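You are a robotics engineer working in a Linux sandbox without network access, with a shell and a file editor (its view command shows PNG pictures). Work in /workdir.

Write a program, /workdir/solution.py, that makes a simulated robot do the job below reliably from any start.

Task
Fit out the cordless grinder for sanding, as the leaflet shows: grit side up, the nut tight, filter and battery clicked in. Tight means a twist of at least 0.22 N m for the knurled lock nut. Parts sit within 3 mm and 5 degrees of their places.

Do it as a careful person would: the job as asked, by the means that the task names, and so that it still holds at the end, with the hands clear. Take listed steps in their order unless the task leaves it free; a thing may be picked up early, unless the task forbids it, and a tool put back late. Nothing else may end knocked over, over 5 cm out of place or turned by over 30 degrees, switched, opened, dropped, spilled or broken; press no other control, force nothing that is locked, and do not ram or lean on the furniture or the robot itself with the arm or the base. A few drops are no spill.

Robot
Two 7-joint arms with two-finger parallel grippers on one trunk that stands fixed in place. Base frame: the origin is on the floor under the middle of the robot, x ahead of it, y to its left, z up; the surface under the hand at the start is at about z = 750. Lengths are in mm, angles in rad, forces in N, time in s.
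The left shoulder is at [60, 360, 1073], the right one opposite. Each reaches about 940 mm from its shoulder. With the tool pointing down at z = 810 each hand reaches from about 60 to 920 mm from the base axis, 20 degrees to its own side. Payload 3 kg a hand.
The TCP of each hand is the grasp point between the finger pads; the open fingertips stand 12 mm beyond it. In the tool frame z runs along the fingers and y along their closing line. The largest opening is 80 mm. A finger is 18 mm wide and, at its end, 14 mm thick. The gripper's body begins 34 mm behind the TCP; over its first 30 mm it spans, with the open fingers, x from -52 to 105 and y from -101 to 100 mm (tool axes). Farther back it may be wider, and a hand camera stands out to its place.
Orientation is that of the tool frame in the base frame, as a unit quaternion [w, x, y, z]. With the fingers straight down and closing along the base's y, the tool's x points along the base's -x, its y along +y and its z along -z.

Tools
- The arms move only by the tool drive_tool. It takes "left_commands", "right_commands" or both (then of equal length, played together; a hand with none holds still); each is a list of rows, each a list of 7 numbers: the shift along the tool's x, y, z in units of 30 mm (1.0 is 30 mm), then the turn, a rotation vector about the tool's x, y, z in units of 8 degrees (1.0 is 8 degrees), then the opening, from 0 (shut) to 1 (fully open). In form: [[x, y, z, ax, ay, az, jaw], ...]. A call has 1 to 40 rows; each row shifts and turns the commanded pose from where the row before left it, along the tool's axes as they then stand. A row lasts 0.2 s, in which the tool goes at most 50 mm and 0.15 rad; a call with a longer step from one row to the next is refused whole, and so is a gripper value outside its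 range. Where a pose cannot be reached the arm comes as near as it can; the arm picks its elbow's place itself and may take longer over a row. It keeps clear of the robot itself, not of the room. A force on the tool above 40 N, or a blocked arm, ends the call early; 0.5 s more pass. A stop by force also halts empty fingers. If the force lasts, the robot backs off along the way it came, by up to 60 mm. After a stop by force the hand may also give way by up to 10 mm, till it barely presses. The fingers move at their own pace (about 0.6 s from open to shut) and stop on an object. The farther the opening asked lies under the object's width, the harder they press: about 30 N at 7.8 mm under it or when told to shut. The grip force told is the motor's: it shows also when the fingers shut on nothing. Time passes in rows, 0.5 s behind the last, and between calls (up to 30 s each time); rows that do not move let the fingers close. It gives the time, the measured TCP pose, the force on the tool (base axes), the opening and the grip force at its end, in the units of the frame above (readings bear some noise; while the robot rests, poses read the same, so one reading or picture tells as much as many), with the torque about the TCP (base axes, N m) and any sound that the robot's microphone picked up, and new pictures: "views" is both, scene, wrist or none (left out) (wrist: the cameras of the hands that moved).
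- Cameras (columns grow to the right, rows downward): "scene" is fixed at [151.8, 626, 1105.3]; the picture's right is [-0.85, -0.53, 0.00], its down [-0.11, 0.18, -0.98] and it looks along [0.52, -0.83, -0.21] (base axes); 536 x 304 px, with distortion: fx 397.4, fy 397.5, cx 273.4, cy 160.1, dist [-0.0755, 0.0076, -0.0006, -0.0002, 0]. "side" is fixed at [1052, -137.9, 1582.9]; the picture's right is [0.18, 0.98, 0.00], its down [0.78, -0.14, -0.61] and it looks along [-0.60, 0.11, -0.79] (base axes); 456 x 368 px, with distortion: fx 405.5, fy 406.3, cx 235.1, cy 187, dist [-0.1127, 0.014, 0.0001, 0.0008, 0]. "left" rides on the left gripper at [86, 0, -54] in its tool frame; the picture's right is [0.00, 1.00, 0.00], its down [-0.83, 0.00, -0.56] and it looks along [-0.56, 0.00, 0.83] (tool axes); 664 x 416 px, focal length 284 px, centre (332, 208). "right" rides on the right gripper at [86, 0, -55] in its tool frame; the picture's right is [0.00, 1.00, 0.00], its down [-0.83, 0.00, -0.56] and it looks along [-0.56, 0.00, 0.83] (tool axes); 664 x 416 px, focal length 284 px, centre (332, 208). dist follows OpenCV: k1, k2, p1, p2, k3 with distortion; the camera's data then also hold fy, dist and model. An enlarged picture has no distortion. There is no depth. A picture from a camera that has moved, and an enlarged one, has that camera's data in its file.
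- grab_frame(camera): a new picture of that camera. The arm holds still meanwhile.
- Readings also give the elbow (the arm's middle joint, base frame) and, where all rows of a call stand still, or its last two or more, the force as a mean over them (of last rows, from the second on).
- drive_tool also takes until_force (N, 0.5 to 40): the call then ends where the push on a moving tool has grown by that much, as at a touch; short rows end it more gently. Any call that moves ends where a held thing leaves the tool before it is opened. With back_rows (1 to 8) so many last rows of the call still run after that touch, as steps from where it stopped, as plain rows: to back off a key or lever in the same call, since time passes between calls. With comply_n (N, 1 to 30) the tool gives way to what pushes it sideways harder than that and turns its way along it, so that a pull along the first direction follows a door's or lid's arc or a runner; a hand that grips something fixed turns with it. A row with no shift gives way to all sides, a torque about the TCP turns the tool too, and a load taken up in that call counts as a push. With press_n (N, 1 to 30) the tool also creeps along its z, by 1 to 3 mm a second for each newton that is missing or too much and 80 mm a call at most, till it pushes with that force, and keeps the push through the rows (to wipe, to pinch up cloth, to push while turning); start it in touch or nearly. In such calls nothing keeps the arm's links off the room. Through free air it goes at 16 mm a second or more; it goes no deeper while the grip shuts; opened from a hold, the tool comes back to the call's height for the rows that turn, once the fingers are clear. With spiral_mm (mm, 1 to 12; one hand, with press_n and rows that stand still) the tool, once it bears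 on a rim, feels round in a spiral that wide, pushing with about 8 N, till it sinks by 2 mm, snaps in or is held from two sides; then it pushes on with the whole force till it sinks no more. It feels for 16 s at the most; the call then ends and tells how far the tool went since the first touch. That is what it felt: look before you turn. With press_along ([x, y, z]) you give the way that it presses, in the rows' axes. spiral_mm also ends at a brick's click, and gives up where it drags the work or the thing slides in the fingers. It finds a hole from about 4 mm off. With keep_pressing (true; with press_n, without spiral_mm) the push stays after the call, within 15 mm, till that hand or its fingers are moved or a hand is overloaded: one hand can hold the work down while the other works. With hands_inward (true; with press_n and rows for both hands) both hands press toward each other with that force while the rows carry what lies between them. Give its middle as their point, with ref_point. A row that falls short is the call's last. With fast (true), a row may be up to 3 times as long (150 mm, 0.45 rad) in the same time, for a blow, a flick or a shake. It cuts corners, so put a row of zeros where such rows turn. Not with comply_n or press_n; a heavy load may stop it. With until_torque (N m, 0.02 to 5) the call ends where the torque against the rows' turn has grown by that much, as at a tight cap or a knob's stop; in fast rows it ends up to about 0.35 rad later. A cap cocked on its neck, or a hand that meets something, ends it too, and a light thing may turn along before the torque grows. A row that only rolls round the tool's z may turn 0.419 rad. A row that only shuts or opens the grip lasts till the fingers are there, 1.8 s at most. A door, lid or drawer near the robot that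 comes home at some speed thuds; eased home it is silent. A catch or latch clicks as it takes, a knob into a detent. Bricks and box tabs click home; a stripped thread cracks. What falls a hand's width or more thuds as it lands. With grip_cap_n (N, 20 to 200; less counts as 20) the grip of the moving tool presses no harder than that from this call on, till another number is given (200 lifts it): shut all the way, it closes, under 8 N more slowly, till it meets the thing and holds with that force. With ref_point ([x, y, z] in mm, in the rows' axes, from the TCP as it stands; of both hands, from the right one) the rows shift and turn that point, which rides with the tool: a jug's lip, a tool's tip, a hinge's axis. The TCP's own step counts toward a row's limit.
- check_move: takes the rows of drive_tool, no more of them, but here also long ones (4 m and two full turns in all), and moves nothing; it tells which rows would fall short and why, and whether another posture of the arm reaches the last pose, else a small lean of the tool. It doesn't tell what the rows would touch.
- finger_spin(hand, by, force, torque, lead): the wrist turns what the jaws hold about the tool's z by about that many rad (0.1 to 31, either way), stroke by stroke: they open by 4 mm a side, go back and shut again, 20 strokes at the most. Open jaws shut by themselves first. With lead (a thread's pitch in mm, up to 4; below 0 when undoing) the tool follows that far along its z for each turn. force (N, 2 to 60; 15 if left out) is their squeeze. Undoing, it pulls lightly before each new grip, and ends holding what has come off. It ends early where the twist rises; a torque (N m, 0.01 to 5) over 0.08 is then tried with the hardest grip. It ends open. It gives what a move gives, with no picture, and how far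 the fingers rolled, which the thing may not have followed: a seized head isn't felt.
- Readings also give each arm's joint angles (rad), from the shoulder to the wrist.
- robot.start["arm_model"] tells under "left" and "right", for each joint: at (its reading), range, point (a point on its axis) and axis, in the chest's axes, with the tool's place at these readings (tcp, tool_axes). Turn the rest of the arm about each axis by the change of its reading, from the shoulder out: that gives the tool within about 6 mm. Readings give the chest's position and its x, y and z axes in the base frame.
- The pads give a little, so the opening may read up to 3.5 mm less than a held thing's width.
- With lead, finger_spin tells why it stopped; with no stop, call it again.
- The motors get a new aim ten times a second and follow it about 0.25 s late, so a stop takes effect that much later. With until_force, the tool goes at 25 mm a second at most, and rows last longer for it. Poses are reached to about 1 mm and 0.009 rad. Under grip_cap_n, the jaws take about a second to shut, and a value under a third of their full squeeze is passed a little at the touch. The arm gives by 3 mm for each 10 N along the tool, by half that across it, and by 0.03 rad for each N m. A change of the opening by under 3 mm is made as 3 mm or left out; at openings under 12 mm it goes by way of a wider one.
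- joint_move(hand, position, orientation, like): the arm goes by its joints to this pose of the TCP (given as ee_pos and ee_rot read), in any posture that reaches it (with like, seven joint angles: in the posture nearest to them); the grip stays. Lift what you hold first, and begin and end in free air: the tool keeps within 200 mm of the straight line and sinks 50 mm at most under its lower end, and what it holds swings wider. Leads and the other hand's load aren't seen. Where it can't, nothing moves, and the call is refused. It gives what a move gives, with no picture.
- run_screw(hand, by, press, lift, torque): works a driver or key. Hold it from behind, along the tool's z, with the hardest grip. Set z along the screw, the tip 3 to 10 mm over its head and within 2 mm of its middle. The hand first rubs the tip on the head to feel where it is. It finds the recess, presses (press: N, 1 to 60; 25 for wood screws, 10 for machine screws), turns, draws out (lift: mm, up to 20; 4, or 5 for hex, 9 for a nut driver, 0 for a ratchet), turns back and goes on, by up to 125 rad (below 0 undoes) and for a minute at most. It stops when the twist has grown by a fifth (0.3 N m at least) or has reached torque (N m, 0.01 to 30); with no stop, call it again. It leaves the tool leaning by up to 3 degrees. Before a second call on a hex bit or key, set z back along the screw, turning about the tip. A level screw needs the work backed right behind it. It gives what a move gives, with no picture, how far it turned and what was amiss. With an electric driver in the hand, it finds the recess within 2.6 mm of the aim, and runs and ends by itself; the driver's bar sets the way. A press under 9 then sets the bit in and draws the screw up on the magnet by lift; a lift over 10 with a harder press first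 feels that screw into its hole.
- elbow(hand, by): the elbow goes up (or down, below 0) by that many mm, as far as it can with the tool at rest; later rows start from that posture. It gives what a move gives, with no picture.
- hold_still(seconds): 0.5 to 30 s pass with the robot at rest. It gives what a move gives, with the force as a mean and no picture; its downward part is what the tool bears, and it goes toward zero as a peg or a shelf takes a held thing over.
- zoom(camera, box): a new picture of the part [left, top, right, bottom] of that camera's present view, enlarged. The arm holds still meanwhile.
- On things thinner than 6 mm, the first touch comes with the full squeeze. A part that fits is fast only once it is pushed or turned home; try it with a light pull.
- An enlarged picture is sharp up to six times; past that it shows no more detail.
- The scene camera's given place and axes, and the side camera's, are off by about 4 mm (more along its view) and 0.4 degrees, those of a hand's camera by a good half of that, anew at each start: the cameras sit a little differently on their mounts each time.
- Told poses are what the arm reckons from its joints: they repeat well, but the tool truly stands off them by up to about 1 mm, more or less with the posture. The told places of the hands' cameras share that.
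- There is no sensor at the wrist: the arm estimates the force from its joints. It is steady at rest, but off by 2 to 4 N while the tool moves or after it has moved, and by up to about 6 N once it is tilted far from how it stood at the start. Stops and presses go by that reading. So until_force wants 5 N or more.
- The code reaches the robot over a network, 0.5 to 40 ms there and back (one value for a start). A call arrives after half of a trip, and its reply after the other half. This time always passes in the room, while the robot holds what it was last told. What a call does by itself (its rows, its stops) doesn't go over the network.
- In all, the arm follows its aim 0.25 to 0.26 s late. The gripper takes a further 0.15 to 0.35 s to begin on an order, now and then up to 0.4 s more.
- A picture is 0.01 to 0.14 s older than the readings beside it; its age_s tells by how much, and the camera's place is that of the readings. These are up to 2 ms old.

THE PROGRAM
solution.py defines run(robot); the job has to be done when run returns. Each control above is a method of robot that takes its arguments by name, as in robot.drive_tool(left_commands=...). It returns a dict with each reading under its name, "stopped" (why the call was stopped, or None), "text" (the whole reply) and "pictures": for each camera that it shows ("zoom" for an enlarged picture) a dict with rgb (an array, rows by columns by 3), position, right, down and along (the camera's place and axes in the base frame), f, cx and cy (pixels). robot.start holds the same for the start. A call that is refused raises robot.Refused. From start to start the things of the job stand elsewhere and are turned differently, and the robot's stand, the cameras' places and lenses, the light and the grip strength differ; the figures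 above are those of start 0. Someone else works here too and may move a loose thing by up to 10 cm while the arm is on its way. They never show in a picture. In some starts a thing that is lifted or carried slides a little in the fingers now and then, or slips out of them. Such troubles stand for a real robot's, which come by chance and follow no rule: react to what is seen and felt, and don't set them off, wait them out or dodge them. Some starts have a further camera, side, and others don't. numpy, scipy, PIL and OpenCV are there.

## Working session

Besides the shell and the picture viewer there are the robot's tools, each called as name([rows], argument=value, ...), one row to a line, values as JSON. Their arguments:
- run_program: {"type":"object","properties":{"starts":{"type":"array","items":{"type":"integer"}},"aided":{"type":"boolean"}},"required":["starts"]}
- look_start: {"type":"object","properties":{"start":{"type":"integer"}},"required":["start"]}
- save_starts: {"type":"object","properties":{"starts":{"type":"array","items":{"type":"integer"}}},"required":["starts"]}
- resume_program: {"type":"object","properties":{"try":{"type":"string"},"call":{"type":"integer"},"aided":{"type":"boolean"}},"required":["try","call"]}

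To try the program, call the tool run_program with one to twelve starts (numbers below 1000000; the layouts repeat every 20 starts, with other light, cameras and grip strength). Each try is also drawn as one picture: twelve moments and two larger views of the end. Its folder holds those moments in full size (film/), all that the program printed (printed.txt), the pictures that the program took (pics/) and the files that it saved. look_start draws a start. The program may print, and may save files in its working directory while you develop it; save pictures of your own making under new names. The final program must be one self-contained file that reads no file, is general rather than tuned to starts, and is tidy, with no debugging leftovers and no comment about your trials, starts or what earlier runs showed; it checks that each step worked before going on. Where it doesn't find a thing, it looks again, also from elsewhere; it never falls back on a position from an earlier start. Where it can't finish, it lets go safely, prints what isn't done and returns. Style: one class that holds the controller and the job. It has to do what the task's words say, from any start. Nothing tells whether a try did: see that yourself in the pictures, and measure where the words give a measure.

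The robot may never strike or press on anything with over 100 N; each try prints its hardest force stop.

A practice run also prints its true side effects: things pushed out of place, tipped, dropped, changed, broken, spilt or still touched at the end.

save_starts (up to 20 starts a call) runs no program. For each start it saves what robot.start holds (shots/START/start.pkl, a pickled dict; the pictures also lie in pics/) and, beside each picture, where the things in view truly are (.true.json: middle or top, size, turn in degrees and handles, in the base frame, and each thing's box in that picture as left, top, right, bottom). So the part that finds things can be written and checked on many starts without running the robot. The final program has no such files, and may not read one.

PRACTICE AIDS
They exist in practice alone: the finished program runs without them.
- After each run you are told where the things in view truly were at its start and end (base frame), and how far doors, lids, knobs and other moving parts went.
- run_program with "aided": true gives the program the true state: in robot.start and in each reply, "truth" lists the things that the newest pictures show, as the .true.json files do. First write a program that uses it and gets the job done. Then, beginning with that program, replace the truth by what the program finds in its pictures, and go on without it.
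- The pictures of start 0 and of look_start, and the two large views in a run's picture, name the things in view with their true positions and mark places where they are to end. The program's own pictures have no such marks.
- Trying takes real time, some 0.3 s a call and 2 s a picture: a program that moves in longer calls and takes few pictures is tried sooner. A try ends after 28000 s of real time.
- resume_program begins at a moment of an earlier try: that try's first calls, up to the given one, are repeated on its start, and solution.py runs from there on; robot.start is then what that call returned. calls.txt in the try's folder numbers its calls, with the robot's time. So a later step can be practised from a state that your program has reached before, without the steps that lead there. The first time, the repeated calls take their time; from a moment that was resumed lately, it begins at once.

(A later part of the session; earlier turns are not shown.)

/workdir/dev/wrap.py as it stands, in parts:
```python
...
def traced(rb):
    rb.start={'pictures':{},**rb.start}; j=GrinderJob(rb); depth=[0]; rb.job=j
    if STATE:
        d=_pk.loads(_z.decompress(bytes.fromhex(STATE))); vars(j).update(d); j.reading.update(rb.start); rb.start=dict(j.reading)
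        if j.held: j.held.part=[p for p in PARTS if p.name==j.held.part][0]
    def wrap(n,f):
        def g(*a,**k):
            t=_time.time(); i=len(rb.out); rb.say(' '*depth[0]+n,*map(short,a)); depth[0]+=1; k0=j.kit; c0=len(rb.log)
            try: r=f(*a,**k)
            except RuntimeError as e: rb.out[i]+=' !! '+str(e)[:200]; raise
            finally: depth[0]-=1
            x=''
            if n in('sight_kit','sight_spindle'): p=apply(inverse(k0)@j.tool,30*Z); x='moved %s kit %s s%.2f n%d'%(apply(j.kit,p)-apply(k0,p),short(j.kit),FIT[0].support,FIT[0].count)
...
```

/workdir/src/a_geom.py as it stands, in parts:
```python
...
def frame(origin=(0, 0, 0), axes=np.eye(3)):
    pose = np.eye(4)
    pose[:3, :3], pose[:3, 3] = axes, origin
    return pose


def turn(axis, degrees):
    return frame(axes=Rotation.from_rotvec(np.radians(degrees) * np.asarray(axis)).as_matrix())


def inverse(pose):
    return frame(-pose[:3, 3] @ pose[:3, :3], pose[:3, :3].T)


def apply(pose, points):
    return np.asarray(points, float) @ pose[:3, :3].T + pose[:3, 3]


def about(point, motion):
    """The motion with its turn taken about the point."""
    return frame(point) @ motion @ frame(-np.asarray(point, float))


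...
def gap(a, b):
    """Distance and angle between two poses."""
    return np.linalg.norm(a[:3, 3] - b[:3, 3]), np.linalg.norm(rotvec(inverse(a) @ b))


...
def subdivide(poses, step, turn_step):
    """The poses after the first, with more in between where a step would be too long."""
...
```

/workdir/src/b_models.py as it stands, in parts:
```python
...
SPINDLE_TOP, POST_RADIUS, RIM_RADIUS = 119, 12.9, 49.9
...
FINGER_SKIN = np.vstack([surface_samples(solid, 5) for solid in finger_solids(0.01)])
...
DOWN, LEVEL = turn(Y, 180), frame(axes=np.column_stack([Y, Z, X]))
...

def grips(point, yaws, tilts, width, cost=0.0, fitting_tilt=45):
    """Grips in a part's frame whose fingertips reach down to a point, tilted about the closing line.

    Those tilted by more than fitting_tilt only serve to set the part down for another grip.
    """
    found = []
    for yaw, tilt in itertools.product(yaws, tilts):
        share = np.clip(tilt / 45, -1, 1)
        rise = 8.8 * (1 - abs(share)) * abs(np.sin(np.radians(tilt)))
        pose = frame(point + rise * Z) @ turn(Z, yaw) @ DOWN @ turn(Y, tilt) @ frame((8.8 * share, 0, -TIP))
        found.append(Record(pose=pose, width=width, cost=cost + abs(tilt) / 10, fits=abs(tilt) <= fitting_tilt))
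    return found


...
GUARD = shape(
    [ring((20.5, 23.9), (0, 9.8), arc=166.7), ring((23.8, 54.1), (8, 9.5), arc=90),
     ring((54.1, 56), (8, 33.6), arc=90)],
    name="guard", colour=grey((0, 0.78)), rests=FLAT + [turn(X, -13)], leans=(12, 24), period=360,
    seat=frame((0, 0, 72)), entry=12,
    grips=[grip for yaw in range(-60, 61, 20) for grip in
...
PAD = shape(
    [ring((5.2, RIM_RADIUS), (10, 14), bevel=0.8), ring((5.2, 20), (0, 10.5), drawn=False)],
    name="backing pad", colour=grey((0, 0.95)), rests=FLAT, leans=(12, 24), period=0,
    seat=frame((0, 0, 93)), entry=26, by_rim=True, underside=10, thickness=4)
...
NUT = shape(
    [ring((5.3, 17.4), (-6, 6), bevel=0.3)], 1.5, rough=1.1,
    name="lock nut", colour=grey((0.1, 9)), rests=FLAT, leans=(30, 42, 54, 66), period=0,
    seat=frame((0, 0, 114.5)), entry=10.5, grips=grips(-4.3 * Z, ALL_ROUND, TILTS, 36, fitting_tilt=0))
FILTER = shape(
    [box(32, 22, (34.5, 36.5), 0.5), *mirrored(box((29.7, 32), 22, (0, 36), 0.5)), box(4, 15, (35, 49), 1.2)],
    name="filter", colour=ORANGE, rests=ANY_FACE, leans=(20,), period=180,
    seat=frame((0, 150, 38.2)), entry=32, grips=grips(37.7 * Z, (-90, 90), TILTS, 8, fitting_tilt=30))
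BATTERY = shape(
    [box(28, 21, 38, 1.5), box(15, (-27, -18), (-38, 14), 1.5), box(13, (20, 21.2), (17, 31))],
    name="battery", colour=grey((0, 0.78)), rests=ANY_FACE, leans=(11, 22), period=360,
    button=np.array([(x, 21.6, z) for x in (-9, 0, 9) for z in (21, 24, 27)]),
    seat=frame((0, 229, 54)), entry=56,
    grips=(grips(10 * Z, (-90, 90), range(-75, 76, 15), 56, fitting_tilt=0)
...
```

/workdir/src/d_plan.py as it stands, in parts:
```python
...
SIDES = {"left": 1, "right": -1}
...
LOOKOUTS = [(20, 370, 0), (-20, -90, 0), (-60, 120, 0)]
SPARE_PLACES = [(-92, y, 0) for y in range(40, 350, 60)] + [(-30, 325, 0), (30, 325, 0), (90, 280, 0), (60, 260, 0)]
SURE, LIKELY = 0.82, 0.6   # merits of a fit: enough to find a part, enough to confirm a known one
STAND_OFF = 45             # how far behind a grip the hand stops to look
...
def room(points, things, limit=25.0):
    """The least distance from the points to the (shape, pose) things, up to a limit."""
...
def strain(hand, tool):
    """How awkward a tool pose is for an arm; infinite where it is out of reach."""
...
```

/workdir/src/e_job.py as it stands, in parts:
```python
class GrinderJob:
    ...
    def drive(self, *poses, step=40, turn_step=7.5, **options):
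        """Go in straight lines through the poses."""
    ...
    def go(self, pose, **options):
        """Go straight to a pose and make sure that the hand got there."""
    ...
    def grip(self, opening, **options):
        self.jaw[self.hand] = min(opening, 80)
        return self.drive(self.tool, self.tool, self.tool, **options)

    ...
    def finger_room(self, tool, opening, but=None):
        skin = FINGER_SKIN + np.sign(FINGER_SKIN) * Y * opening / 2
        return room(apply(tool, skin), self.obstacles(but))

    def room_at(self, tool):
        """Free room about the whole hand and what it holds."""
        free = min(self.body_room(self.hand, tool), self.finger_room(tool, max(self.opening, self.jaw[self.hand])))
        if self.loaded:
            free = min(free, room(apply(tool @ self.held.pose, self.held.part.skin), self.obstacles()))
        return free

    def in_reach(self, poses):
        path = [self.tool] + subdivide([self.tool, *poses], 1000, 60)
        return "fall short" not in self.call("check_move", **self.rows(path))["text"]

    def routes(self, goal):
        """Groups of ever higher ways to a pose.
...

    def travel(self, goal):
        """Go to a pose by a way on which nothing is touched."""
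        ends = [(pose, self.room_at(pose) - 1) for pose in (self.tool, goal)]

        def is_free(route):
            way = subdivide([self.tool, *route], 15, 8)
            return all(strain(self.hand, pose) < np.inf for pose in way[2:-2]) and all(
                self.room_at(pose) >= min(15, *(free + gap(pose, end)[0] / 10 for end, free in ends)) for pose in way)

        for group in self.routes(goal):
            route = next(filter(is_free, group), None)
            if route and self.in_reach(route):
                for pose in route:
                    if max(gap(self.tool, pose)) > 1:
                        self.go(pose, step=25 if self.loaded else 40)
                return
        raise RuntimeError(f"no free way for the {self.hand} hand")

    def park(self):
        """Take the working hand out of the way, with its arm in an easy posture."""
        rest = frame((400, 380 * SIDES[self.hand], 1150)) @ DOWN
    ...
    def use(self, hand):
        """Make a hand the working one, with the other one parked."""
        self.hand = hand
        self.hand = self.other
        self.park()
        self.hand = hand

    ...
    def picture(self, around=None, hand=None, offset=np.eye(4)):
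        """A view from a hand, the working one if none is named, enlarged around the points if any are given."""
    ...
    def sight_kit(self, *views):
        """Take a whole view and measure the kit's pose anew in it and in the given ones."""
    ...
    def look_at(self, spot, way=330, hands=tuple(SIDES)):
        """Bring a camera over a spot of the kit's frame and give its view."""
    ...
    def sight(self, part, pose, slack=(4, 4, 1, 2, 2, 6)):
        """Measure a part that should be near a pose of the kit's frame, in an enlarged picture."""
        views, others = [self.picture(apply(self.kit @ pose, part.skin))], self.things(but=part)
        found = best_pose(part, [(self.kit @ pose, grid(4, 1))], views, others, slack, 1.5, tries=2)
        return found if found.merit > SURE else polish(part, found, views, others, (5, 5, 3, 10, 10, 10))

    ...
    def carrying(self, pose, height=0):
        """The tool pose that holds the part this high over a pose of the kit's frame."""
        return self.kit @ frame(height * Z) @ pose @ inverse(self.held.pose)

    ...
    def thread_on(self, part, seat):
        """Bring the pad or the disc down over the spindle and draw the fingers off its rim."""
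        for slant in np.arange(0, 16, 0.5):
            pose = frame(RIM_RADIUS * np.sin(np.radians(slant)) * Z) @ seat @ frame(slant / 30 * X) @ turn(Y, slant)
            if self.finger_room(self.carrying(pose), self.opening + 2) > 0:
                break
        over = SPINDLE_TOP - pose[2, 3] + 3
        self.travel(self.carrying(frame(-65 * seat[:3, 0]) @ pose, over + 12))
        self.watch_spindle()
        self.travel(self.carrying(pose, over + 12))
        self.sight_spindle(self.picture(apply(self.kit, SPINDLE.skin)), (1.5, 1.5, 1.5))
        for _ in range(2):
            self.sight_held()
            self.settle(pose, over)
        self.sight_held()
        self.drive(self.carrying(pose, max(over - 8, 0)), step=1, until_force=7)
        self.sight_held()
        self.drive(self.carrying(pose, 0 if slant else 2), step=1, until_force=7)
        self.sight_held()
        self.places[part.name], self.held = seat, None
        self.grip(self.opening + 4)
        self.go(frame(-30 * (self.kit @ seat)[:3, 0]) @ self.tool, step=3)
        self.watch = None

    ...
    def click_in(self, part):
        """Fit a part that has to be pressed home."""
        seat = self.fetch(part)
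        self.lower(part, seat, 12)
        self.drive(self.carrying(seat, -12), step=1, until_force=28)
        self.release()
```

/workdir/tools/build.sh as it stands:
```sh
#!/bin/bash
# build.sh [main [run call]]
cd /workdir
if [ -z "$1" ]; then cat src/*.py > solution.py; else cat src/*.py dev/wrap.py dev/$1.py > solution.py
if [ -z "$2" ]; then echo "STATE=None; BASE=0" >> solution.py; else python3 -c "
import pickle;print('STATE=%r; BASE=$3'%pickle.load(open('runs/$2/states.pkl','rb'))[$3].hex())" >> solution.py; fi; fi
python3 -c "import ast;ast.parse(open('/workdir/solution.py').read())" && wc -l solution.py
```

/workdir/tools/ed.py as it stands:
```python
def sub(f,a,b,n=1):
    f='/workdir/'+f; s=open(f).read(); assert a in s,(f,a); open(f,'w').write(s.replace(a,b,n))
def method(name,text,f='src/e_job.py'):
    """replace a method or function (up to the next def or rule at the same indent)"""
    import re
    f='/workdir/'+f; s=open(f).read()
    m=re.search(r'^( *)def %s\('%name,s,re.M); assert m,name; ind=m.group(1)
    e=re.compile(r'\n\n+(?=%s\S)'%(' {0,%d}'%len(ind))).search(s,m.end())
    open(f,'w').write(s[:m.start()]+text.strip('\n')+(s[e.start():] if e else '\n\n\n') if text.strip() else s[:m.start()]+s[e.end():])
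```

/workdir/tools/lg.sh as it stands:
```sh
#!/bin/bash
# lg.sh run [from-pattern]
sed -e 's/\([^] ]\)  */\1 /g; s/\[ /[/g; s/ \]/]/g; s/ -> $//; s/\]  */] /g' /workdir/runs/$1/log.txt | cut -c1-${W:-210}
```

resume_program(try="018_start13", call=178, aided=true)

```text
start 13: the program ran to its end; ended at 211 s after 0 calls; force stops 0; side effects: sg disc is still touched; picture: runs/019_start13/film.png
truly, at the start (base frame, mm): disc guard middle [710.0, 247.0, 785.0], turned -90.0 degrees; brass inner flange middle [438.0, -175.0, 754.0], turned 7.0 degrees; rubber backing pad middle [715.0, 100.0, 803.0], turned -90.0 degrees; red fibre disc middle [715.0, -35.0, 805.0], turned -90.0 degrees; knurled lock nut middle [620.0, -162.0, 774.0], turned -69.0 degrees; orange dust filter middle [710.0, -185.0, 792.0], turned -90.0 degrees; battery pack middle [565.0, 247.0, 806.0], turned -90.0 degrees; used sanding disc middle [535.0, 505.0, 851.0], turned -90.0 degrees; grinder pad middle [535.0, 505.0, 844.0], turned to 0.0 degrees (shut 0.0, open 360.0); cordless grinder middle [604.0, 29.0, 833.0], turned -90.0 degrees; angle grinder middle [656.0, 505.0, 786.0], turned 180.0 degrees; flat file middle [605.0, 425.0, 752.0], turned 3.0 degrees; grinder switch middle [633.0, 539.0, 780.0], slid to 0.0 (shut 0.0, open 11.0); cut-off glue bottle middle [575.0, 655.0, 885.0], turned -90.0 degrees; laminate chip middle [720.0, -300.0, 751.0], turned 50.0 degrees; grinder kit board middle [720.0, 15.0, 785.0], turned -90.0 degrees
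truly, at the end (base frame, mm): disc guard middle [605.0, -62.0, 857.0], turned -90.0 degrees; rubber backing pad middle [604.0, -80.0, 868.0], turned 3.0 degrees; red fibre disc middle [545.0, -107.0, 903.0], turned 39.0 degrees; knurled lock nut middle [620.0, -162.0, 774.0], turned -69.0 degrees; orange dust filter middle [710.0, -185.0, 793.0], turned -90.0 degrees; battery pack middle [565.0, 247.0, 806.0], turned -90.0 degrees; cordless grinder middle [604.0, 30.0, 832.0], turned -90.0 degrees; laminate chip middle [390.0, -265.0, 751.0], turned -30.0 degrees; grinder kit board middle [720.0, 15.0, 785.0], turned -90.0 degrees; laminate chip middle [720.0, -300.0, 751.0], turned 50.0 degrees; grinder leaflet middle [866.0, 15.0, 901.0], turned -90.0 degrees
truly, parts that move: grinder pad turns from 0 (shut) to 360 (open) degrees: 0 at the start, 0 to 0 on the way, 0 at the end; grinder switch slides from 0 (shut) to 11 (open) mm: 0 at the start, 0 to 0 on the way, 0 at the end
 RuntimeError(f"no free way for the {self.hand} hand")
RuntimeError: no free way for the right hand
```

```bash
cd /workdir && W=170 tools/lg.sh $(ls runs | tail -1) | tail -n +9 | grep -v travel
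```

```text
(no output)
```

```bash
cd /workdir && sed -i 's/if p.name==j.held.part\]\[0\]$/if p.name==j.held.part][0]; j.hand=j.held.hand/' dev/wrap.py && grep -c "j.hand=j.held.hand" dev/wrap.py && tools/build.sh m_e 018_start13 178
```

```text
1
1384 solution.py
```

resume_program(try="018_start13", call=178, aided=true)

```text
start 13: the program ran to its end; ended at 273 s after 48 calls; force stops 0; side effects: sg nut is still touched; picture: runs/020_start13/film.png
truly, at the start (base frame, mm): disc guard middle [710.0, 247.0, 785.0], turned -90.0 degrees; brass inner flange middle [438.0, -175.0, 754.0], turned 7.0 degrees; rubber backing pad middle [715.0, 100.0, 803.0], turned -90.0 degrees; red fibre disc middle [715.0, -35.0, 805.0], turned -90.0 degrees; knurled lock nut middle [620.0, -162.0, 774.0], turned -69.0 degrees; orange dust filter middle [710.0, -185.0, 792.0], turned -90.0 degrees; battery pack middle [565.0, 247.0, 806.0], turned -90.0 degrees; used sanding disc middle [535.0, 505.0, 851.0], turned -90.0 degrees; grinder pad middle [535.0, 505.0, 844.0], turned to 0.0 degrees (shut 0.0, open 360.0); cordless grinder middle [604.0, 29.0, 833.0], turned -90.0 degrees; angle grinder middle [656.0, 505.0, 786.0], turned 180.0 degrees; flat file middle [605.0, 425.0, 752.0], turned 3.0 degrees; grinder switch middle [633.0, 539.0, 780.0], slid to 0.0 (shut 0.0, open 11.0); cut-off glue bottle middle [575.0, 655.0, 885.0], turned -90.0 degrees; laminate chip middle [720.0, -300.0, 751.0], turned 50.0 degrees; grinder kit board middle [720.0, 15.0, 785.0], turned -90.0 degrees
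truly, at the end (base frame, mm): disc guard middle [605.0, -62.0, 857.0], turned -90.0 degrees; rubber backing pad middle [606.0, -79.0, 868.0], turned 2.0 degrees; red fibre disc middle [606.0, -79.0, 876.0], turned 39.0 degrees; knurled lock nut middle [618.0, -162.0, 799.0], turned -70.0 degrees; orange dust filter middle [710.0, -185.0, 793.0], turned -90.0 degrees; battery pack middle [565.0, 247.0, 806.0], turned -90.0 degrees; cordless grinder middle [604.0, 30.0, 832.0], turned -90.0 degrees; grinder kit board middle [720.0, 15.0, 785.0], turned -90.0 degrees; grinder leaflet middle [866.0, 15.0, 901.0], turned -90.0 degrees; used sanding disc middle [535.0, 505.0, 851.0], turned -90.0 degrees; grinder pad middle [535.0, 505.0, 844.0], turned to 0.0 degrees (shut 0.0, open 360.0); cut-off glue bottle middle [575.0, 655.0, 885.0], turned -90.0 degrees
truly, parts that move: grinder pad turns from 0 (shut) to 360 (open) degrees: 0 at the start, 0 to 0 on the way, 0 at the end; grinder switch slides from 0 (shut) to 11 (open) mm: 0 at the start, 0 to 0 on the way, 0 at the end
 RuntimeError(f"no free way for the {self.hand} hand")
RuntimeError: no free way for the right hand
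```

```bash
cd /workdir && W=170 tools/lg.sh $(ls runs | tail -1) | tail -n +9 | grep -v travel
```

```text
[185] * left [-45.2 -21.5 135.1] F [0.7 0.3 -0.9] o 0.8 
[186] sight_spindle view [1.50,1.50,1.50] -> moved [0.06 0.36 0.34] kit <[605.7 -79.3 768.2] [-0.1 -0.1 -0.]> s0.80 n77
[186] sight_held -> in hand <[-1. 1. 50.] [68.8 -69.2 69.1]> at <[-0.3 0. 133.3] [-0.6 0.7 24.9]> m0.94
[188] settle <[0. 0. 107.4] [-0.1 0.5 25.]> 14.56 -> 1 calls, at <[0.3 0.2 121.4] [-0.3 0.8 24.9]>
[189] sight_held -> in hand <[-0.2 0.8 49.4] [68.8 -69. 69.2]> at <[0.1 -0.6 121.6] [-0.2 0.9 24.8]> m0.92
[191] settle <[0. 0. 107.4] [-0.1 0.5 25.]> 14.56 -> 4 calls, at <[-0. 0.1 122.3] [0.1 0.6 24.8]>
[195] sight_held -> in hand <[-0.2 1.1 49.2] [68.8 -69.1 69.1]> at <[-0.2 -0.1 122.] [0. 0.5 24.8]> m0.92
[198] * left {'until_force': 7} [-44.7 -21.2 119.4] F [0.9 -0.7 0.2] o 0.8 stopped in row 7 (left hand): TOUCH
[198] sight_held -> in hand <[-0.4 0.8 49.2] [68.8 -69. 69.2]> at <[-0.4 -0. 118.7] [-0.2 0.3 24.9]> m0.93
[201] * left {'until_force': 7} [-44.8 -21.2 119.4] F [0.9 0.4 0.3] o 0.8 stopped in row 5 (left hand): TOUCH
[201] sight_held -> in hand <[-0.4 0.9 49.2] [68.9 -69.1 69.1]> at <[-0.5 0. 118.2] [-0.3 0.6 24.9]> m0.93
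[204] * left [-45.8 -21.6 120.1] F [-1.2 0.3 2.1] o 4.9 
[205] * left [-71.7 -34. 119.] F [1.6 0.3 -1.] o 5.5 
[205] sight fibre disc <[0. 0. 107.] [0. 0. 0.]> -> <[0.8 -0.1 107.3] [0.8 -0.2 0.]> m0.97 n158
[206] sight guard <[0. 0. 72.] [0. 0. 0.]> -> <[-0.9 0.6 71.5] [0.7 0.5 0.1]> m0.97 n158
[209] screw_on lock nut !! no free way for the right hand
[209] fetch lock nut !! no free way for the right hand
[209] plan_fitting lock nut
[209] move_aside lock nut !! no free way for the right hand
[209] take lock nut {hand=right grip={pose=<[-1.2 -2.1 10.6] [-128.7 -74.3 -53.3]> width=36 cost=4.50 fits=False} target=<[-91.9 40.1 6.] [0. 0. -60.]>} -> (39s)
[217] * joint_move {'hand': 'left', 'position': [400.0, 380.0, 1150.0], 'orientation': [0, 0, 1, 0], 'like': [0.0, -0.6, 0.0, 2.4, 0.0, 1.3, 0.0]} [-206.2 459.1 383.1] F 
[219] sight_kit -> moved [-1.36 -1.17 -0.34] kit <[604.5 -80.4 767.9] [-0. -0. -0.1]> s0.88 n147
[220] sight lock nut <[14.6 -82.5 6.1] [-1.5 1.3 -0.5]> -> <[14.9 -82.3 6.2] [-0.8 0. -0.3]> m0.91 n111
[222] * right [-0. -111.9 49.] F [3.6 0.2 -2.3] o 50.0 
[223] * right {'until_force': 9} [12.8 -84.5 16.8] F [2.6 -0.1 -2.5] o 50.0 
[224] * right [12.7 -84.5 16.7] F [2.7 -0.1 -2.5] o 34.8 
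[225] sight_held -> in hand <[-5.6 -0.4 9.8] [128.9 74.6 52.5]> at <[13.2 -82.1 30.6] [-0.6 -0.2 -0.3]> m0.89
[226] set_down <[-91.9 40.1 6.] [0. 0. -60.]> !! no free way for the right hand
[226] real 97 s, in calls 82
```

```bash
cd /workdir && python3 - <<'E'
exec(open('/workdir/tools/ed.py').read())
method('travel','''
    def travel(self, goal):
        """Go to a pose by a way on which nothing is touched, with a wide berth if there is room for it."""
        ends = [(pose, self.room_at(pose) - 1) for pose in (self.tool, goal)]

        def is_free(route):
            way = subdivide([self.tool, *route], 15, 8)
            needs = [min(berth, *(free + gap(pose, end)[0] / 10 for end, free in ends)) for pose in way]
            return (all(strain(self.hand, pose) < np.inf for pose in way[2:-2])
                    and all(self.room_at(pose) >= need for pose, need in zip(way, needs)))

        for berth, group in itertools.product((15, 4), self.routes(goal)):
            route = next(filter(is_free, group), None)
            if route and self.in_reach(route):
                for pose in route:
                    if max(gap(self.tool, pose)) > 1:
                        self.go(pose, step=25 if self.loaded else 40)
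                return
        raise RuntimeError(f"no free way for the {self.hand} hand")
''')
sub('src/d_plan.py','SPARE_PLACES = [(-92, y, 0) for y in range(40, 350, 60)] + [(-30, 325, 0), (30, 325, 0), (90, 280, 0), (60, 260, 0)]','''SPARE_PLACES = [(-92, y, 0) for y in range(40, 350, 60)] + [
    (-30, 325, 0), (30, 325, 0), (90, 280, 0), (60, 260, 0), (-60, -160, 0), (0, -160, 0)]''')
sub('src/e_job.py','''            if self.finger_room(self.carrying(pose), self.opening + 2) > 0:
                break
''','''            fingers = apply(pose @ inverse(self.held.pose), finger_skin(self.opening + 2))
            if part is PAD or fingers[np.hypot(*fingers.T[:2]) < RIM_RADIUS + 1, 2].min() > seat[2, 3]:
                break
''')
sub('src/e_job.py','''        skin = FINGER_SKIN + np.sign(FINGER_SKIN) * Y * opening / 2
        return room(apply(tool, skin), self''','''        return room(apply(tool, finger_skin(opening)), self''')
sub('src/b_models.py','''def grips(point''','''def finger_skin(opening):
    return FINGER_SKIN + np.sign(FINGER_SKIN) * Y * opening / 2


def grips(point''')
E
tools/build.sh m_e 020_start13 209
```

```text
1390 solution.py
```

resume_program(try="020_start13", call=209, aided=true)

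```text
start 13: the program ran to its end; ended at 465 s after 57 calls; force stops 0; side effects: none; picture: runs/021_start13/film.png
truly, at the start (base frame, mm): disc guard middle [710.0, 247.0, 785.0], turned -90.0 degrees; brass inner flange middle [438.0, -175.0, 754.0], turned 7.0 degrees; rubber backing pad middle [715.0, 100.0, 803.0], turned -90.0 degrees; red fibre disc middle [715.0, -35.0, 805.0], turned -90.0 degrees; knurled lock nut middle [620.0, -162.0, 774.0], turned -69.0 degrees; orange dust filter middle [710.0, -185.0, 792.0], turned -90.0 degrees; battery pack middle [565.0, 247.0, 806.0], turned -90.0 degrees; used sanding disc middle [535.0, 505.0, 851.0], turned -90.0 degrees; grinder pad middle [535.0, 505.0, 844.0], turned to 0.0 degrees (shut 0.0, open 360.0); cordless grinder middle [604.0, 29.0, 833.0], turned -90.0 degrees; angle grinder middle [656.0, 505.0, 786.0], turned 180.0 degrees; flat file middle [605.0, 425.0, 752.0], turned 3.0 degrees; grinder switch middle [633.0, 539.0, 780.0], slid to 0.0 (shut 0.0, open 11.0); cut-off glue bottle middle [575.0, 655.0, 885.0], turned -90.0 degrees; laminate chip middle [720.0, -300.0, 751.0], turned 50.0 degrees; grinder kit board middle [720.0, 15.0, 785.0], turned -90.0 degrees
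truly, at the end (base frame, mm): disc guard middle [604.0, -60.0, 858.0], turned -90.0 degrees; rubber backing pad middle [605.0, -79.0, 868.0], turned 1.0 degrees; red fibre disc middle [605.0, -79.0, 876.0], turned 37.0 degrees; knurled lock nut middle [604.0, -79.0, 882.0], turned -78.0 degrees; orange dust filter middle [709.0, -185.0, 793.0], turned -90.0 degrees; battery pack middle [565.0, 247.0, 806.0], turned -90.0 degrees; cordless grinder middle [603.0, 30.0, 832.0], turned -90.0 degrees; grinder kit board middle [719.0, 15.0, 785.0], turned -90.0 degrees; grinder leaflet middle [865.0, 14.0, 901.0], turned -90.0 degrees; used sanding disc middle [535.0, 505.0, 851.0], turned -90.0 degrees; grinder pad middle [535.0, 505.0, 844.0], turned to 0.0 degrees (shut 0.0, open 360.0); cut-off glue bottle middle [575.0, 655.0, 885.0], turned -90.0 degrees
truly, parts that move: grinder pad turns from 0 (shut) to 360 (open) degrees: 0 at the start, 0 to 0 on the way, 0 at the end; grinder switch slides from 0 (shut) to 11 (open) mm: 0 at the start, 0 to 0 on the way, 0 at the end
0.568, 0.008]
right_force: [0.3, -2.1, -0.4]
right_mean force: [0.38, -2.14, -0.76]
right_torque: [0.2, -0.09, 0.01]
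right_opening: 53.6
right_grasp_force: 0.0
right_joint angles: [1.166, 0.541, -0.735, 1.969, 0.51, 0.806, 2.075]
right_elbow: [196.0, -184.1, 1311.9]
chest position: [0.0, -0.2, 1073.1]
chest axes: [[1.0, 0.0, 0.0], [0.0, 1.0, 0.0], [0.0, 0.0, 1.0]]
fingers rolled: 18.151
strokes: 7 897.0
 0.635, 0.009]
right_force: [0.5, -1.0, -1.2]
right_mean force: [1.18, -1.3, -1.74]
right_torque: [0.18, -0.01, 0.06]
right_opening: 53.6
right_grasp_force: 0.1
right_joint angles: [0.876, 0.45, -0.414, 1.991, 0.262, 0.73, 2.072]
right_elbow: [217.0, -223.2, 1325.2]
chest position: [0.0, -0.2, 1073.1]
chest axes: [[1.0, 0.0, 0.0], [0.0, 1.0, 0.0], [0.0, 0.0, 1.0]]
fingers rolled: 15.533
strokes: 6 892.9
: [0.52, -0.19, -1.17]
right_torque: [0.05, 0.04, 0.03]
right_opening: 53.6
right_grasp_force: 0.0
right_joint angles: [0.26, 0.422, 0.223, 1.998, -0.138, 0.712, -0.946]
right_elbow: [250.9, -289.9, 1328.1]
chest position: [0.0, -0.2, 1073.1]
chest axes: [[1.0, 0.0, 0.0], [0.0, 1.0, 0.0], [0.0, 0.0, 1.0]]
fingers rolled: 3.648
strokes: 4
stopped: the twist at the wrist rose to the torque asked for 892.9
```

```bash
cd /workdir && W=270 tools/lg.sh $(ls runs | tail -1) | grep -v "travel\|sight_kit" | tail -32
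```

```text
[222] * right [4.3 -101.3 56.1] F [1.3 -1.1 -1.6] o 50.0 
[223] * right {'until_force': 9} [13.7 -85.9 17.6] F [0.7 0.7 -1.8] o 50.0 
[224] * right [13.9 -86.1 17.8] F [0.4 0.4 -1.3] o 34.8 
[225] sight_held -> in hand <[3.9 0.2 11.7] [76.6 -132.9 -19.9]> at <[14.9 -84. 31.5] [-0.1 0.2 -0.5]> m0.98
[226] set_down <[0. -159.9 6.] [0. 0. 0.]> -> (11s)
[228] sight_held -> in hand <[3.4 0.1 11.4] [76.6 -133. -19.9]> at <[-0.4 -159.1 30.6] [0. -0.1 0.1]> m0.99
[232] * right {'until_force': 7} [-1.6 -161.6 17.9] F [-0.2 -1.3 -0.9] o 34.8 
[232] release -> (4s)
[233] * right [-1.6 -161.6 17.9] F [0. -1.6 -1.9] o 48.8 
[234] plan_fitting lock nut -> {hand=right grip={pose=<[-0. -0. 8.] [-46.6 173.9 0.]> width=36 cost=0.00 fits=True} target=<[0. 0. 114.5] [0. 0. 0.]>}
[234] take lock nut {hand=right grip={pose=<[-0. -0. 8.] [-46.6 173.9 0.]> width=36 cost=0.00 fits=True} target=<[0. 0. 114.5] [0. 0. 0.]>} -> (12s)
[236] * right [0. -160. 58.8] F [-0.1 -2.2 -3.1] o 79.8 
[237] sight lock nut <[-0.3 -159.3 6.3] [0.1 -0.1 0.]> -> <[-1. -159.6 6.2] [0.4 0.4 0.]> m0.90 n146
[239] * right [-0.2 -159.6 58.5] F [0.4 -1.1 -2.9] o 49.8 
[240] * right {'until_force': 9} [-0.5 -159.6 14.8] F [0.1 -1.2 -0.5] o 49.8 
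[241] * right [-0.6 -159.8 14.7] F [0.2 -0.4 0.] o 35.0 
[242] sight_held -> in hand <[0.2 -0.3 8.4] [-46.8 173.4 1.3]> at <[-1. -159.7 30.8] [-0.3 0.2 0.]> m0.89
[243] lower lock nut <[0. 0. 114.5] [0. 0. 0.]> 9.50 -> (20s)
[248] sight_held -> in hand <[0.3 -0.2 8.5] [-46.8 173.5 1.5]> at <[0.2 -0.5 143.5] [-0.4 0.2 0.]> m0.92
[250] line_up <[0. 0. 114.5] [0. 0. 0.]> 14.50 -> (5s)
[251] sight_held -> in hand <[0.4 -0.2 8.8] [-46.8 173.5 1.4]> at <[-0.5 0.3 128.5] [-0.4 0.1 0.1]> m0.86
[254] sight_held -> in hand <[0.5 -0.2 8.6] [-46.9 173.6 1.3]> at <[0. 0.1 129.6] [0.3 0.1 0.1]> m0.89
[258] * right {'until_force': 7} [0.1 0.4 132.5] F [-0.3 0.7 -1.4] o 34.8 stopped in row 4 (right hand): TOUCH
[258] sight_held -> in hand <[0.6 0. 8.7] [46.7 -173.2 -1.5]> at <[-0.6 0.2 123.8] [-0.1 0.7 -0.4]> m0.90
[259] height_over <[0. 0. 114.5] [0. 0. 0.]> -> 9.35
[260] * finger_spin {'hand': 'right', 'by': 31, 'force': 20, 'torque': 0.3, 'lead': 1.5} [-0.2 0.9 128.8] F [0.3 -2.1 -0.4] o 53.6 {'fingers rolled': 18.151, 'strokes': 7} 
[261] * finger_spin {'hand': 'right', 'by': 31, 'force': 20, 'torque': 0.3, 'lead': 1.5} [-1.2 2.3 124.7] F [0.5 -1. -1.2] o 53.6 {'fingers rolled': 15.533, 'strokes': 6} 
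[262] * finger_spin {'hand': 'right', 'by': 31, 'force': 20, 'torque': 0.3, 'lead': 1.5} [-1.2 1.1 124.7] F [0.5 -0.2 -1.1] o 53.6 {'fingers rolled': 3.648, 'strokes': 4} the twist at the wrist rose to the torque asked for
[262] release
[263] * right [-1.2 1.1 124.7] F [0.6 -0.2 -1.1] o 67.6 
[265] sight lock nut <[0. 0. 114.5] [0. 0. 0.]> [1,1,4,2] -> <[-0.3 -0.3 115.2] [0.3 0.4 0.]> m0.90 n143
[266] real 531 s, in calls 515
```

```bash
cd /workdir && cat > dev/m_f.py <<'E'
def level(j,w=75):
    G=frame((0,np.sqrt(56**2-w*w/4)+8.8,25))@turn(Z,-90*SIDES[j.hand])@DOWN
    j.jaw[j.hand]=80
    j.travel(j.kit@frame((0,12,35))@GUARD.seat@G); j.sight_kit()
    f=j.sight(GUARD,about((0,24,72),turn(X,-8))@GUARD.seat,(1,1,2,6,2,2))
    j.go(f.pose@frame(6*Y)@G,step=8); f=j.sight(GUARD,inverse(j.kit)@f.pose,(1,1,2,6,2,2))
    j.drive(f.pose@G,step=2,until_force=7); j.picture()
    j.grip(w-4,grip_cap_n=20); j.picture()
    G=inverse(f.pose)@j.tool
    j.drive(j.kit@GUARD.seat@G,step=1,turn_step=1.5,until_force=9); j.sight(GUARD,GUARD.seat,(1,1,2,6,2,2))
    j.drive(frame(2.5*Y)@j.tool,step=.5,until_force=7); j.sight(GUARD,GUARD.seat,(1,1,2,6,2,2))
    j.grip(80,grip_cap_n=200); j.go(frame((0,12,0))@j.tool,step=4); j.go(frame((0,0,35))@j.tool); j.sight(GUARD,GUARD.seat,(1,1,2,6,2,2))
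def main(rb):
    j=traced(rb); j.fitted.append(NUT.name)
    j.use('left'); level(j)
    for p in(FILTER,BATTERY):
        j.click_in(p); j.fitted.append(p.name); j.look_at((0,40,60),250,(j.hand,)); j.sight(GUARD,GUARD.seat,(1,1,2,6,2,2)); j.sight(p,j.places[p.name],(4,4,4,4,4,6))
E
tools/build.sh m_f 021_start13 266
```

```text
1398 solution.py
```

resume_program(try="021_start13", call=266, aided=true)

```text
start 13: the program ran to its end; ended at 567 s after 85 calls; force stops 0; side effects: none; picture: runs/022_start13/film.png
truly, at the start (base frame, mm): disc guard middle [710.0, 247.0, 785.0], turned -90.0 degrees; brass inner flange middle [438.0, -175.0, 754.0], turned 7.0 degrees; rubber backing pad middle [715.0, 100.0, 803.0], turned -90.0 degrees; red fibre disc middle [715.0, -35.0, 805.0], turned -90.0 degrees; knurled lock nut middle [620.0, -162.0, 774.0], turned -69.0 degrees; orange dust filter middle [710.0, -185.0, 792.0], turned -90.0 degrees; battery pack middle [565.0, 247.0, 806.0], turned -90.0 degrees; used sanding disc middle [535.0, 505.0, 851.0], turned -90.0 degrees; grinder pad middle [535.0, 505.0, 844.0], turned to 0.0 degrees (shut 0.0, open 360.0); cordless grinder middle [604.0, 29.0, 833.0], turned -90.0 degrees; angle grinder middle [656.0, 505.0, 786.0], turned 180.0 degrees; flat file middle [605.0, 425.0, 752.0], turned 3.0 degrees; grinder switch middle [633.0, 539.0, 780.0], slid to 0.0 (shut 0.0, open 11.0); cut-off glue bottle middle [575.0, 655.0, 885.0], turned -90.0 degrees; laminate chip middle [720.0, -300.0, 751.0], turned 50.0 degrees; grinder kit board middle [720.0, 15.0, 785.0], turned -90.0 degrees
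truly, at the end (base frame, mm): disc guard middle [603.0, -59.0, 858.0], turned -91.0 degrees; brass inner flange middle [605.0, -79.0, 856.0], turned -7.0 degrees; rubber backing pad middle [605.0, -79.0, 868.0], turned 1.0 degrees; red fibre disc middle [605.0, -79.0, 876.0], turned 37.0 degrees; knurled lock nut middle [604.0, -79.0, 882.0], turned -78.0 degrees; orange dust filter middle [605.0, 71.0, 831.0], turned -90.0 degrees; battery pack middle [605.0, 146.0, 822.0], turned -90.0 degrees; cordless grinder middle [603.0, 30.0, 832.0], turned -90.0 degrees; grinder kit board middle [719.0, 14.0, 785.0], turned -90.0 degrees; grinder leaflet middle [865.0, 14.0, 901.0], turned -90.0 degrees; laminate chip middle [720.0, -300.0, 751.0], turned 50.0 degrees; laminate chip middle [390.0, -265.0, 751.0], turned -30.0 degrees
truly, parts that move: grinder pad turns from 0 (shut) to 360 (open) degrees: 0 at the start, 0 to 0 on the way, 0 at the end; grinder switch slides from 0 (shut) to 11 (open) mm: 0 at the start, 0 to 0 on the way, 0 at the end
```

```bash
cd /workdir; W=170 tools/lg.sh $(ls runs | tail -1) | grep -v "travel\|sight_kit\|sight_held\|take\|fetch\|plan_\|line_up\|release\|lower" | tail -50
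```

```text
[268] * right [-203.6 -300.4 381.2] F [1.3 -0.8 -1.6] o 67.6 
[270] * left [0. 62.4 131.8] F [-0.2 0.3 0.4] o 79.6 
[271] sight guard <[0. 0.2 75.3] [-8. 0. 0.]> [1,1,2,6] -> <[0.1 1.1 74.] [-5. 1.6 0.8]> m0.94 n227
[273] sight guard <[0.1 1.1 74.] [-5. 1.6 0.8]> [1,1,2,6] -> <[0.2 1. 74.5] [-5.2 1.6 0.9]> m0.92 n187
[275] * left {'until_force': 7} [-0.3 53.4 94.6] F [0.4 -0.1 0.9] o 79.6 
[277] * left {'grip_cap_n': 20} [-0.1 53.8 94.8] F [1.5 1.2 1.3] o 71.1 
[279] * left {'until_force': 9} [-0.2 52. 96.9] F [2.7 3.9 -0.7] o 71.2 
[279] sight guard <[0. 0. 72.] [0. 0. 0.]> [1,1,2,6] -> <[-0.3 -2.2 74.9] [-2.6 0.1 -1.1]> m0.89 n139
[281] * left {'until_force': 7} [-0.1 52.2 96.7] F [1.3 1. -0.5] o 71.1 
[281] sight guard <[0. 0. 72.] [0. 0. 0.]> [1,1,2,6] -> <[0.1 0.6 71.2] [1. -0.3 -0.5]> m0.92 n162
[283] * left {'grip_cap_n': 200} [-0.1 52.2 96.7] F [0.9 -0.1 -0.2] o 80.0 
[285] sight guard <[0. 0. 72.] [0. 0. 0.]> [1,1,2,6] -> <[5.3 -6.6 83.7] [-7.9 -7.9 10.9]> m0.72 n186
[286] click_in filter -> (58s)
[290] * right [104.6 -105.5 95.9] F [0.3 -1.7 -1.2] o 79.6 
[291] sight filter <[105. -105.5 0.2] [0.3 -0.2 -179.7]> -> <[105.6 -105.1 -0.5] [0.1 0.7 -179.9]> m0.96 n241
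[293] * right [104.9 -105.6 96.8] F [-0.5 -1.5 -1.5] o 22.4 
[294] * right {'until_force': 9} [106.3 -105. 49.1] F [1.5 -1.6 0.5] o 22.4 
[295] * right [106.3 -105. 49.] F [2.2 -1.6 -1.4] o 7.2 
[309] * right {'until_force': 7} [0.1 150.4 88.4] F [0. -1.1 0.9] o 7.4 
[310] height_over <[0. 150. 38.2] [0. 0. 180.]> -> 1.19
[311] * right {'until_force': 28} [-0.2 150.8 87.3] F [-11.3 -8.6 21.8] o 7.4 {'heard': 'snap'} 
[312] * right [-0.2 150.7 87.4] F [1.2 -0.7 -3.] o 21.5 
[314] look_at [0,40,60] 250 [right] -> view (4s)
[317] * right [-1.9 40. 221.3] F [-1.2 -2.4 -0.4] o 80.0 
[318] sight guard <[0. 0. 72.] [0. 0. 0.]> [1,1,2,6] -> <[-0.7 0.7 74.2] [-7.4 -1.7 -1.3]> m0.82 n230
[319] sight filter <[0. 151. 38.3] [-0.5 -0.3 179.7]> [4,4,4,4] -> <[-0.1 150.7 37.7] [-1. -2. -179.9]> m0.72 n274
[320] click_in battery -> (46s)
[325] sight battery <[-40.4 331.1 37.8] [-0.1 -0.4 -0.1]> -> <[-39.9 329.5 37.1] [0.7 -0.2 -0.1]> m1.03 n185
[327] * left [-39.7 331.7 106.4] F [0.5 0.1 0.5] o 69.9 
[328] * left {'until_force': 9} [-39.5 329. 58.7] F [-0.9 0.1 1.3] o 69.9 
[329] * left [-39.7 329. 58.9] F [-0.7 -0.2 1.4] o 56.0 
[340] * left {'until_force': 7} [0.5 229.2 76.6] F [-0.2 0.1 -0.9] o 56.0 stopped in row 30 (left hand): TOUCH
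[341] height_over <[0. 229. 54.] [0. 0. 0.]> -> 1.16
[342] * left {'until_force': 28} [0.1 227.8 74.7] F [-6.2 2.6 21.4] o 56.0 {'heard': 'snap'} 
[343] * left [0.1 227.8 74.7] F [0. 0.1 0.9] o 69.9 
[345] look_at [0,40,60] 250 [left] -> view
[348] * left [-0.9 40.2 221.5] F [0.9 0.8 0.8] o 80.0 
[349] sight guard <[0. 0. 72.] [0. 0. 0.]> [1,1,2,6] -> <[-0.4 -0.3 70.8] [5.8 -7.2 -2.6]> m0.64 n198
[350] sight battery <[-0.2 228.4 53.3] [0.2 0.6 -0.3]> [4,4,4,4] -> <[-0.2 229.1 54.] [0.4 -0.2 -0.7]> m0.97 n168
[351] real 158 s, in calls 141
```

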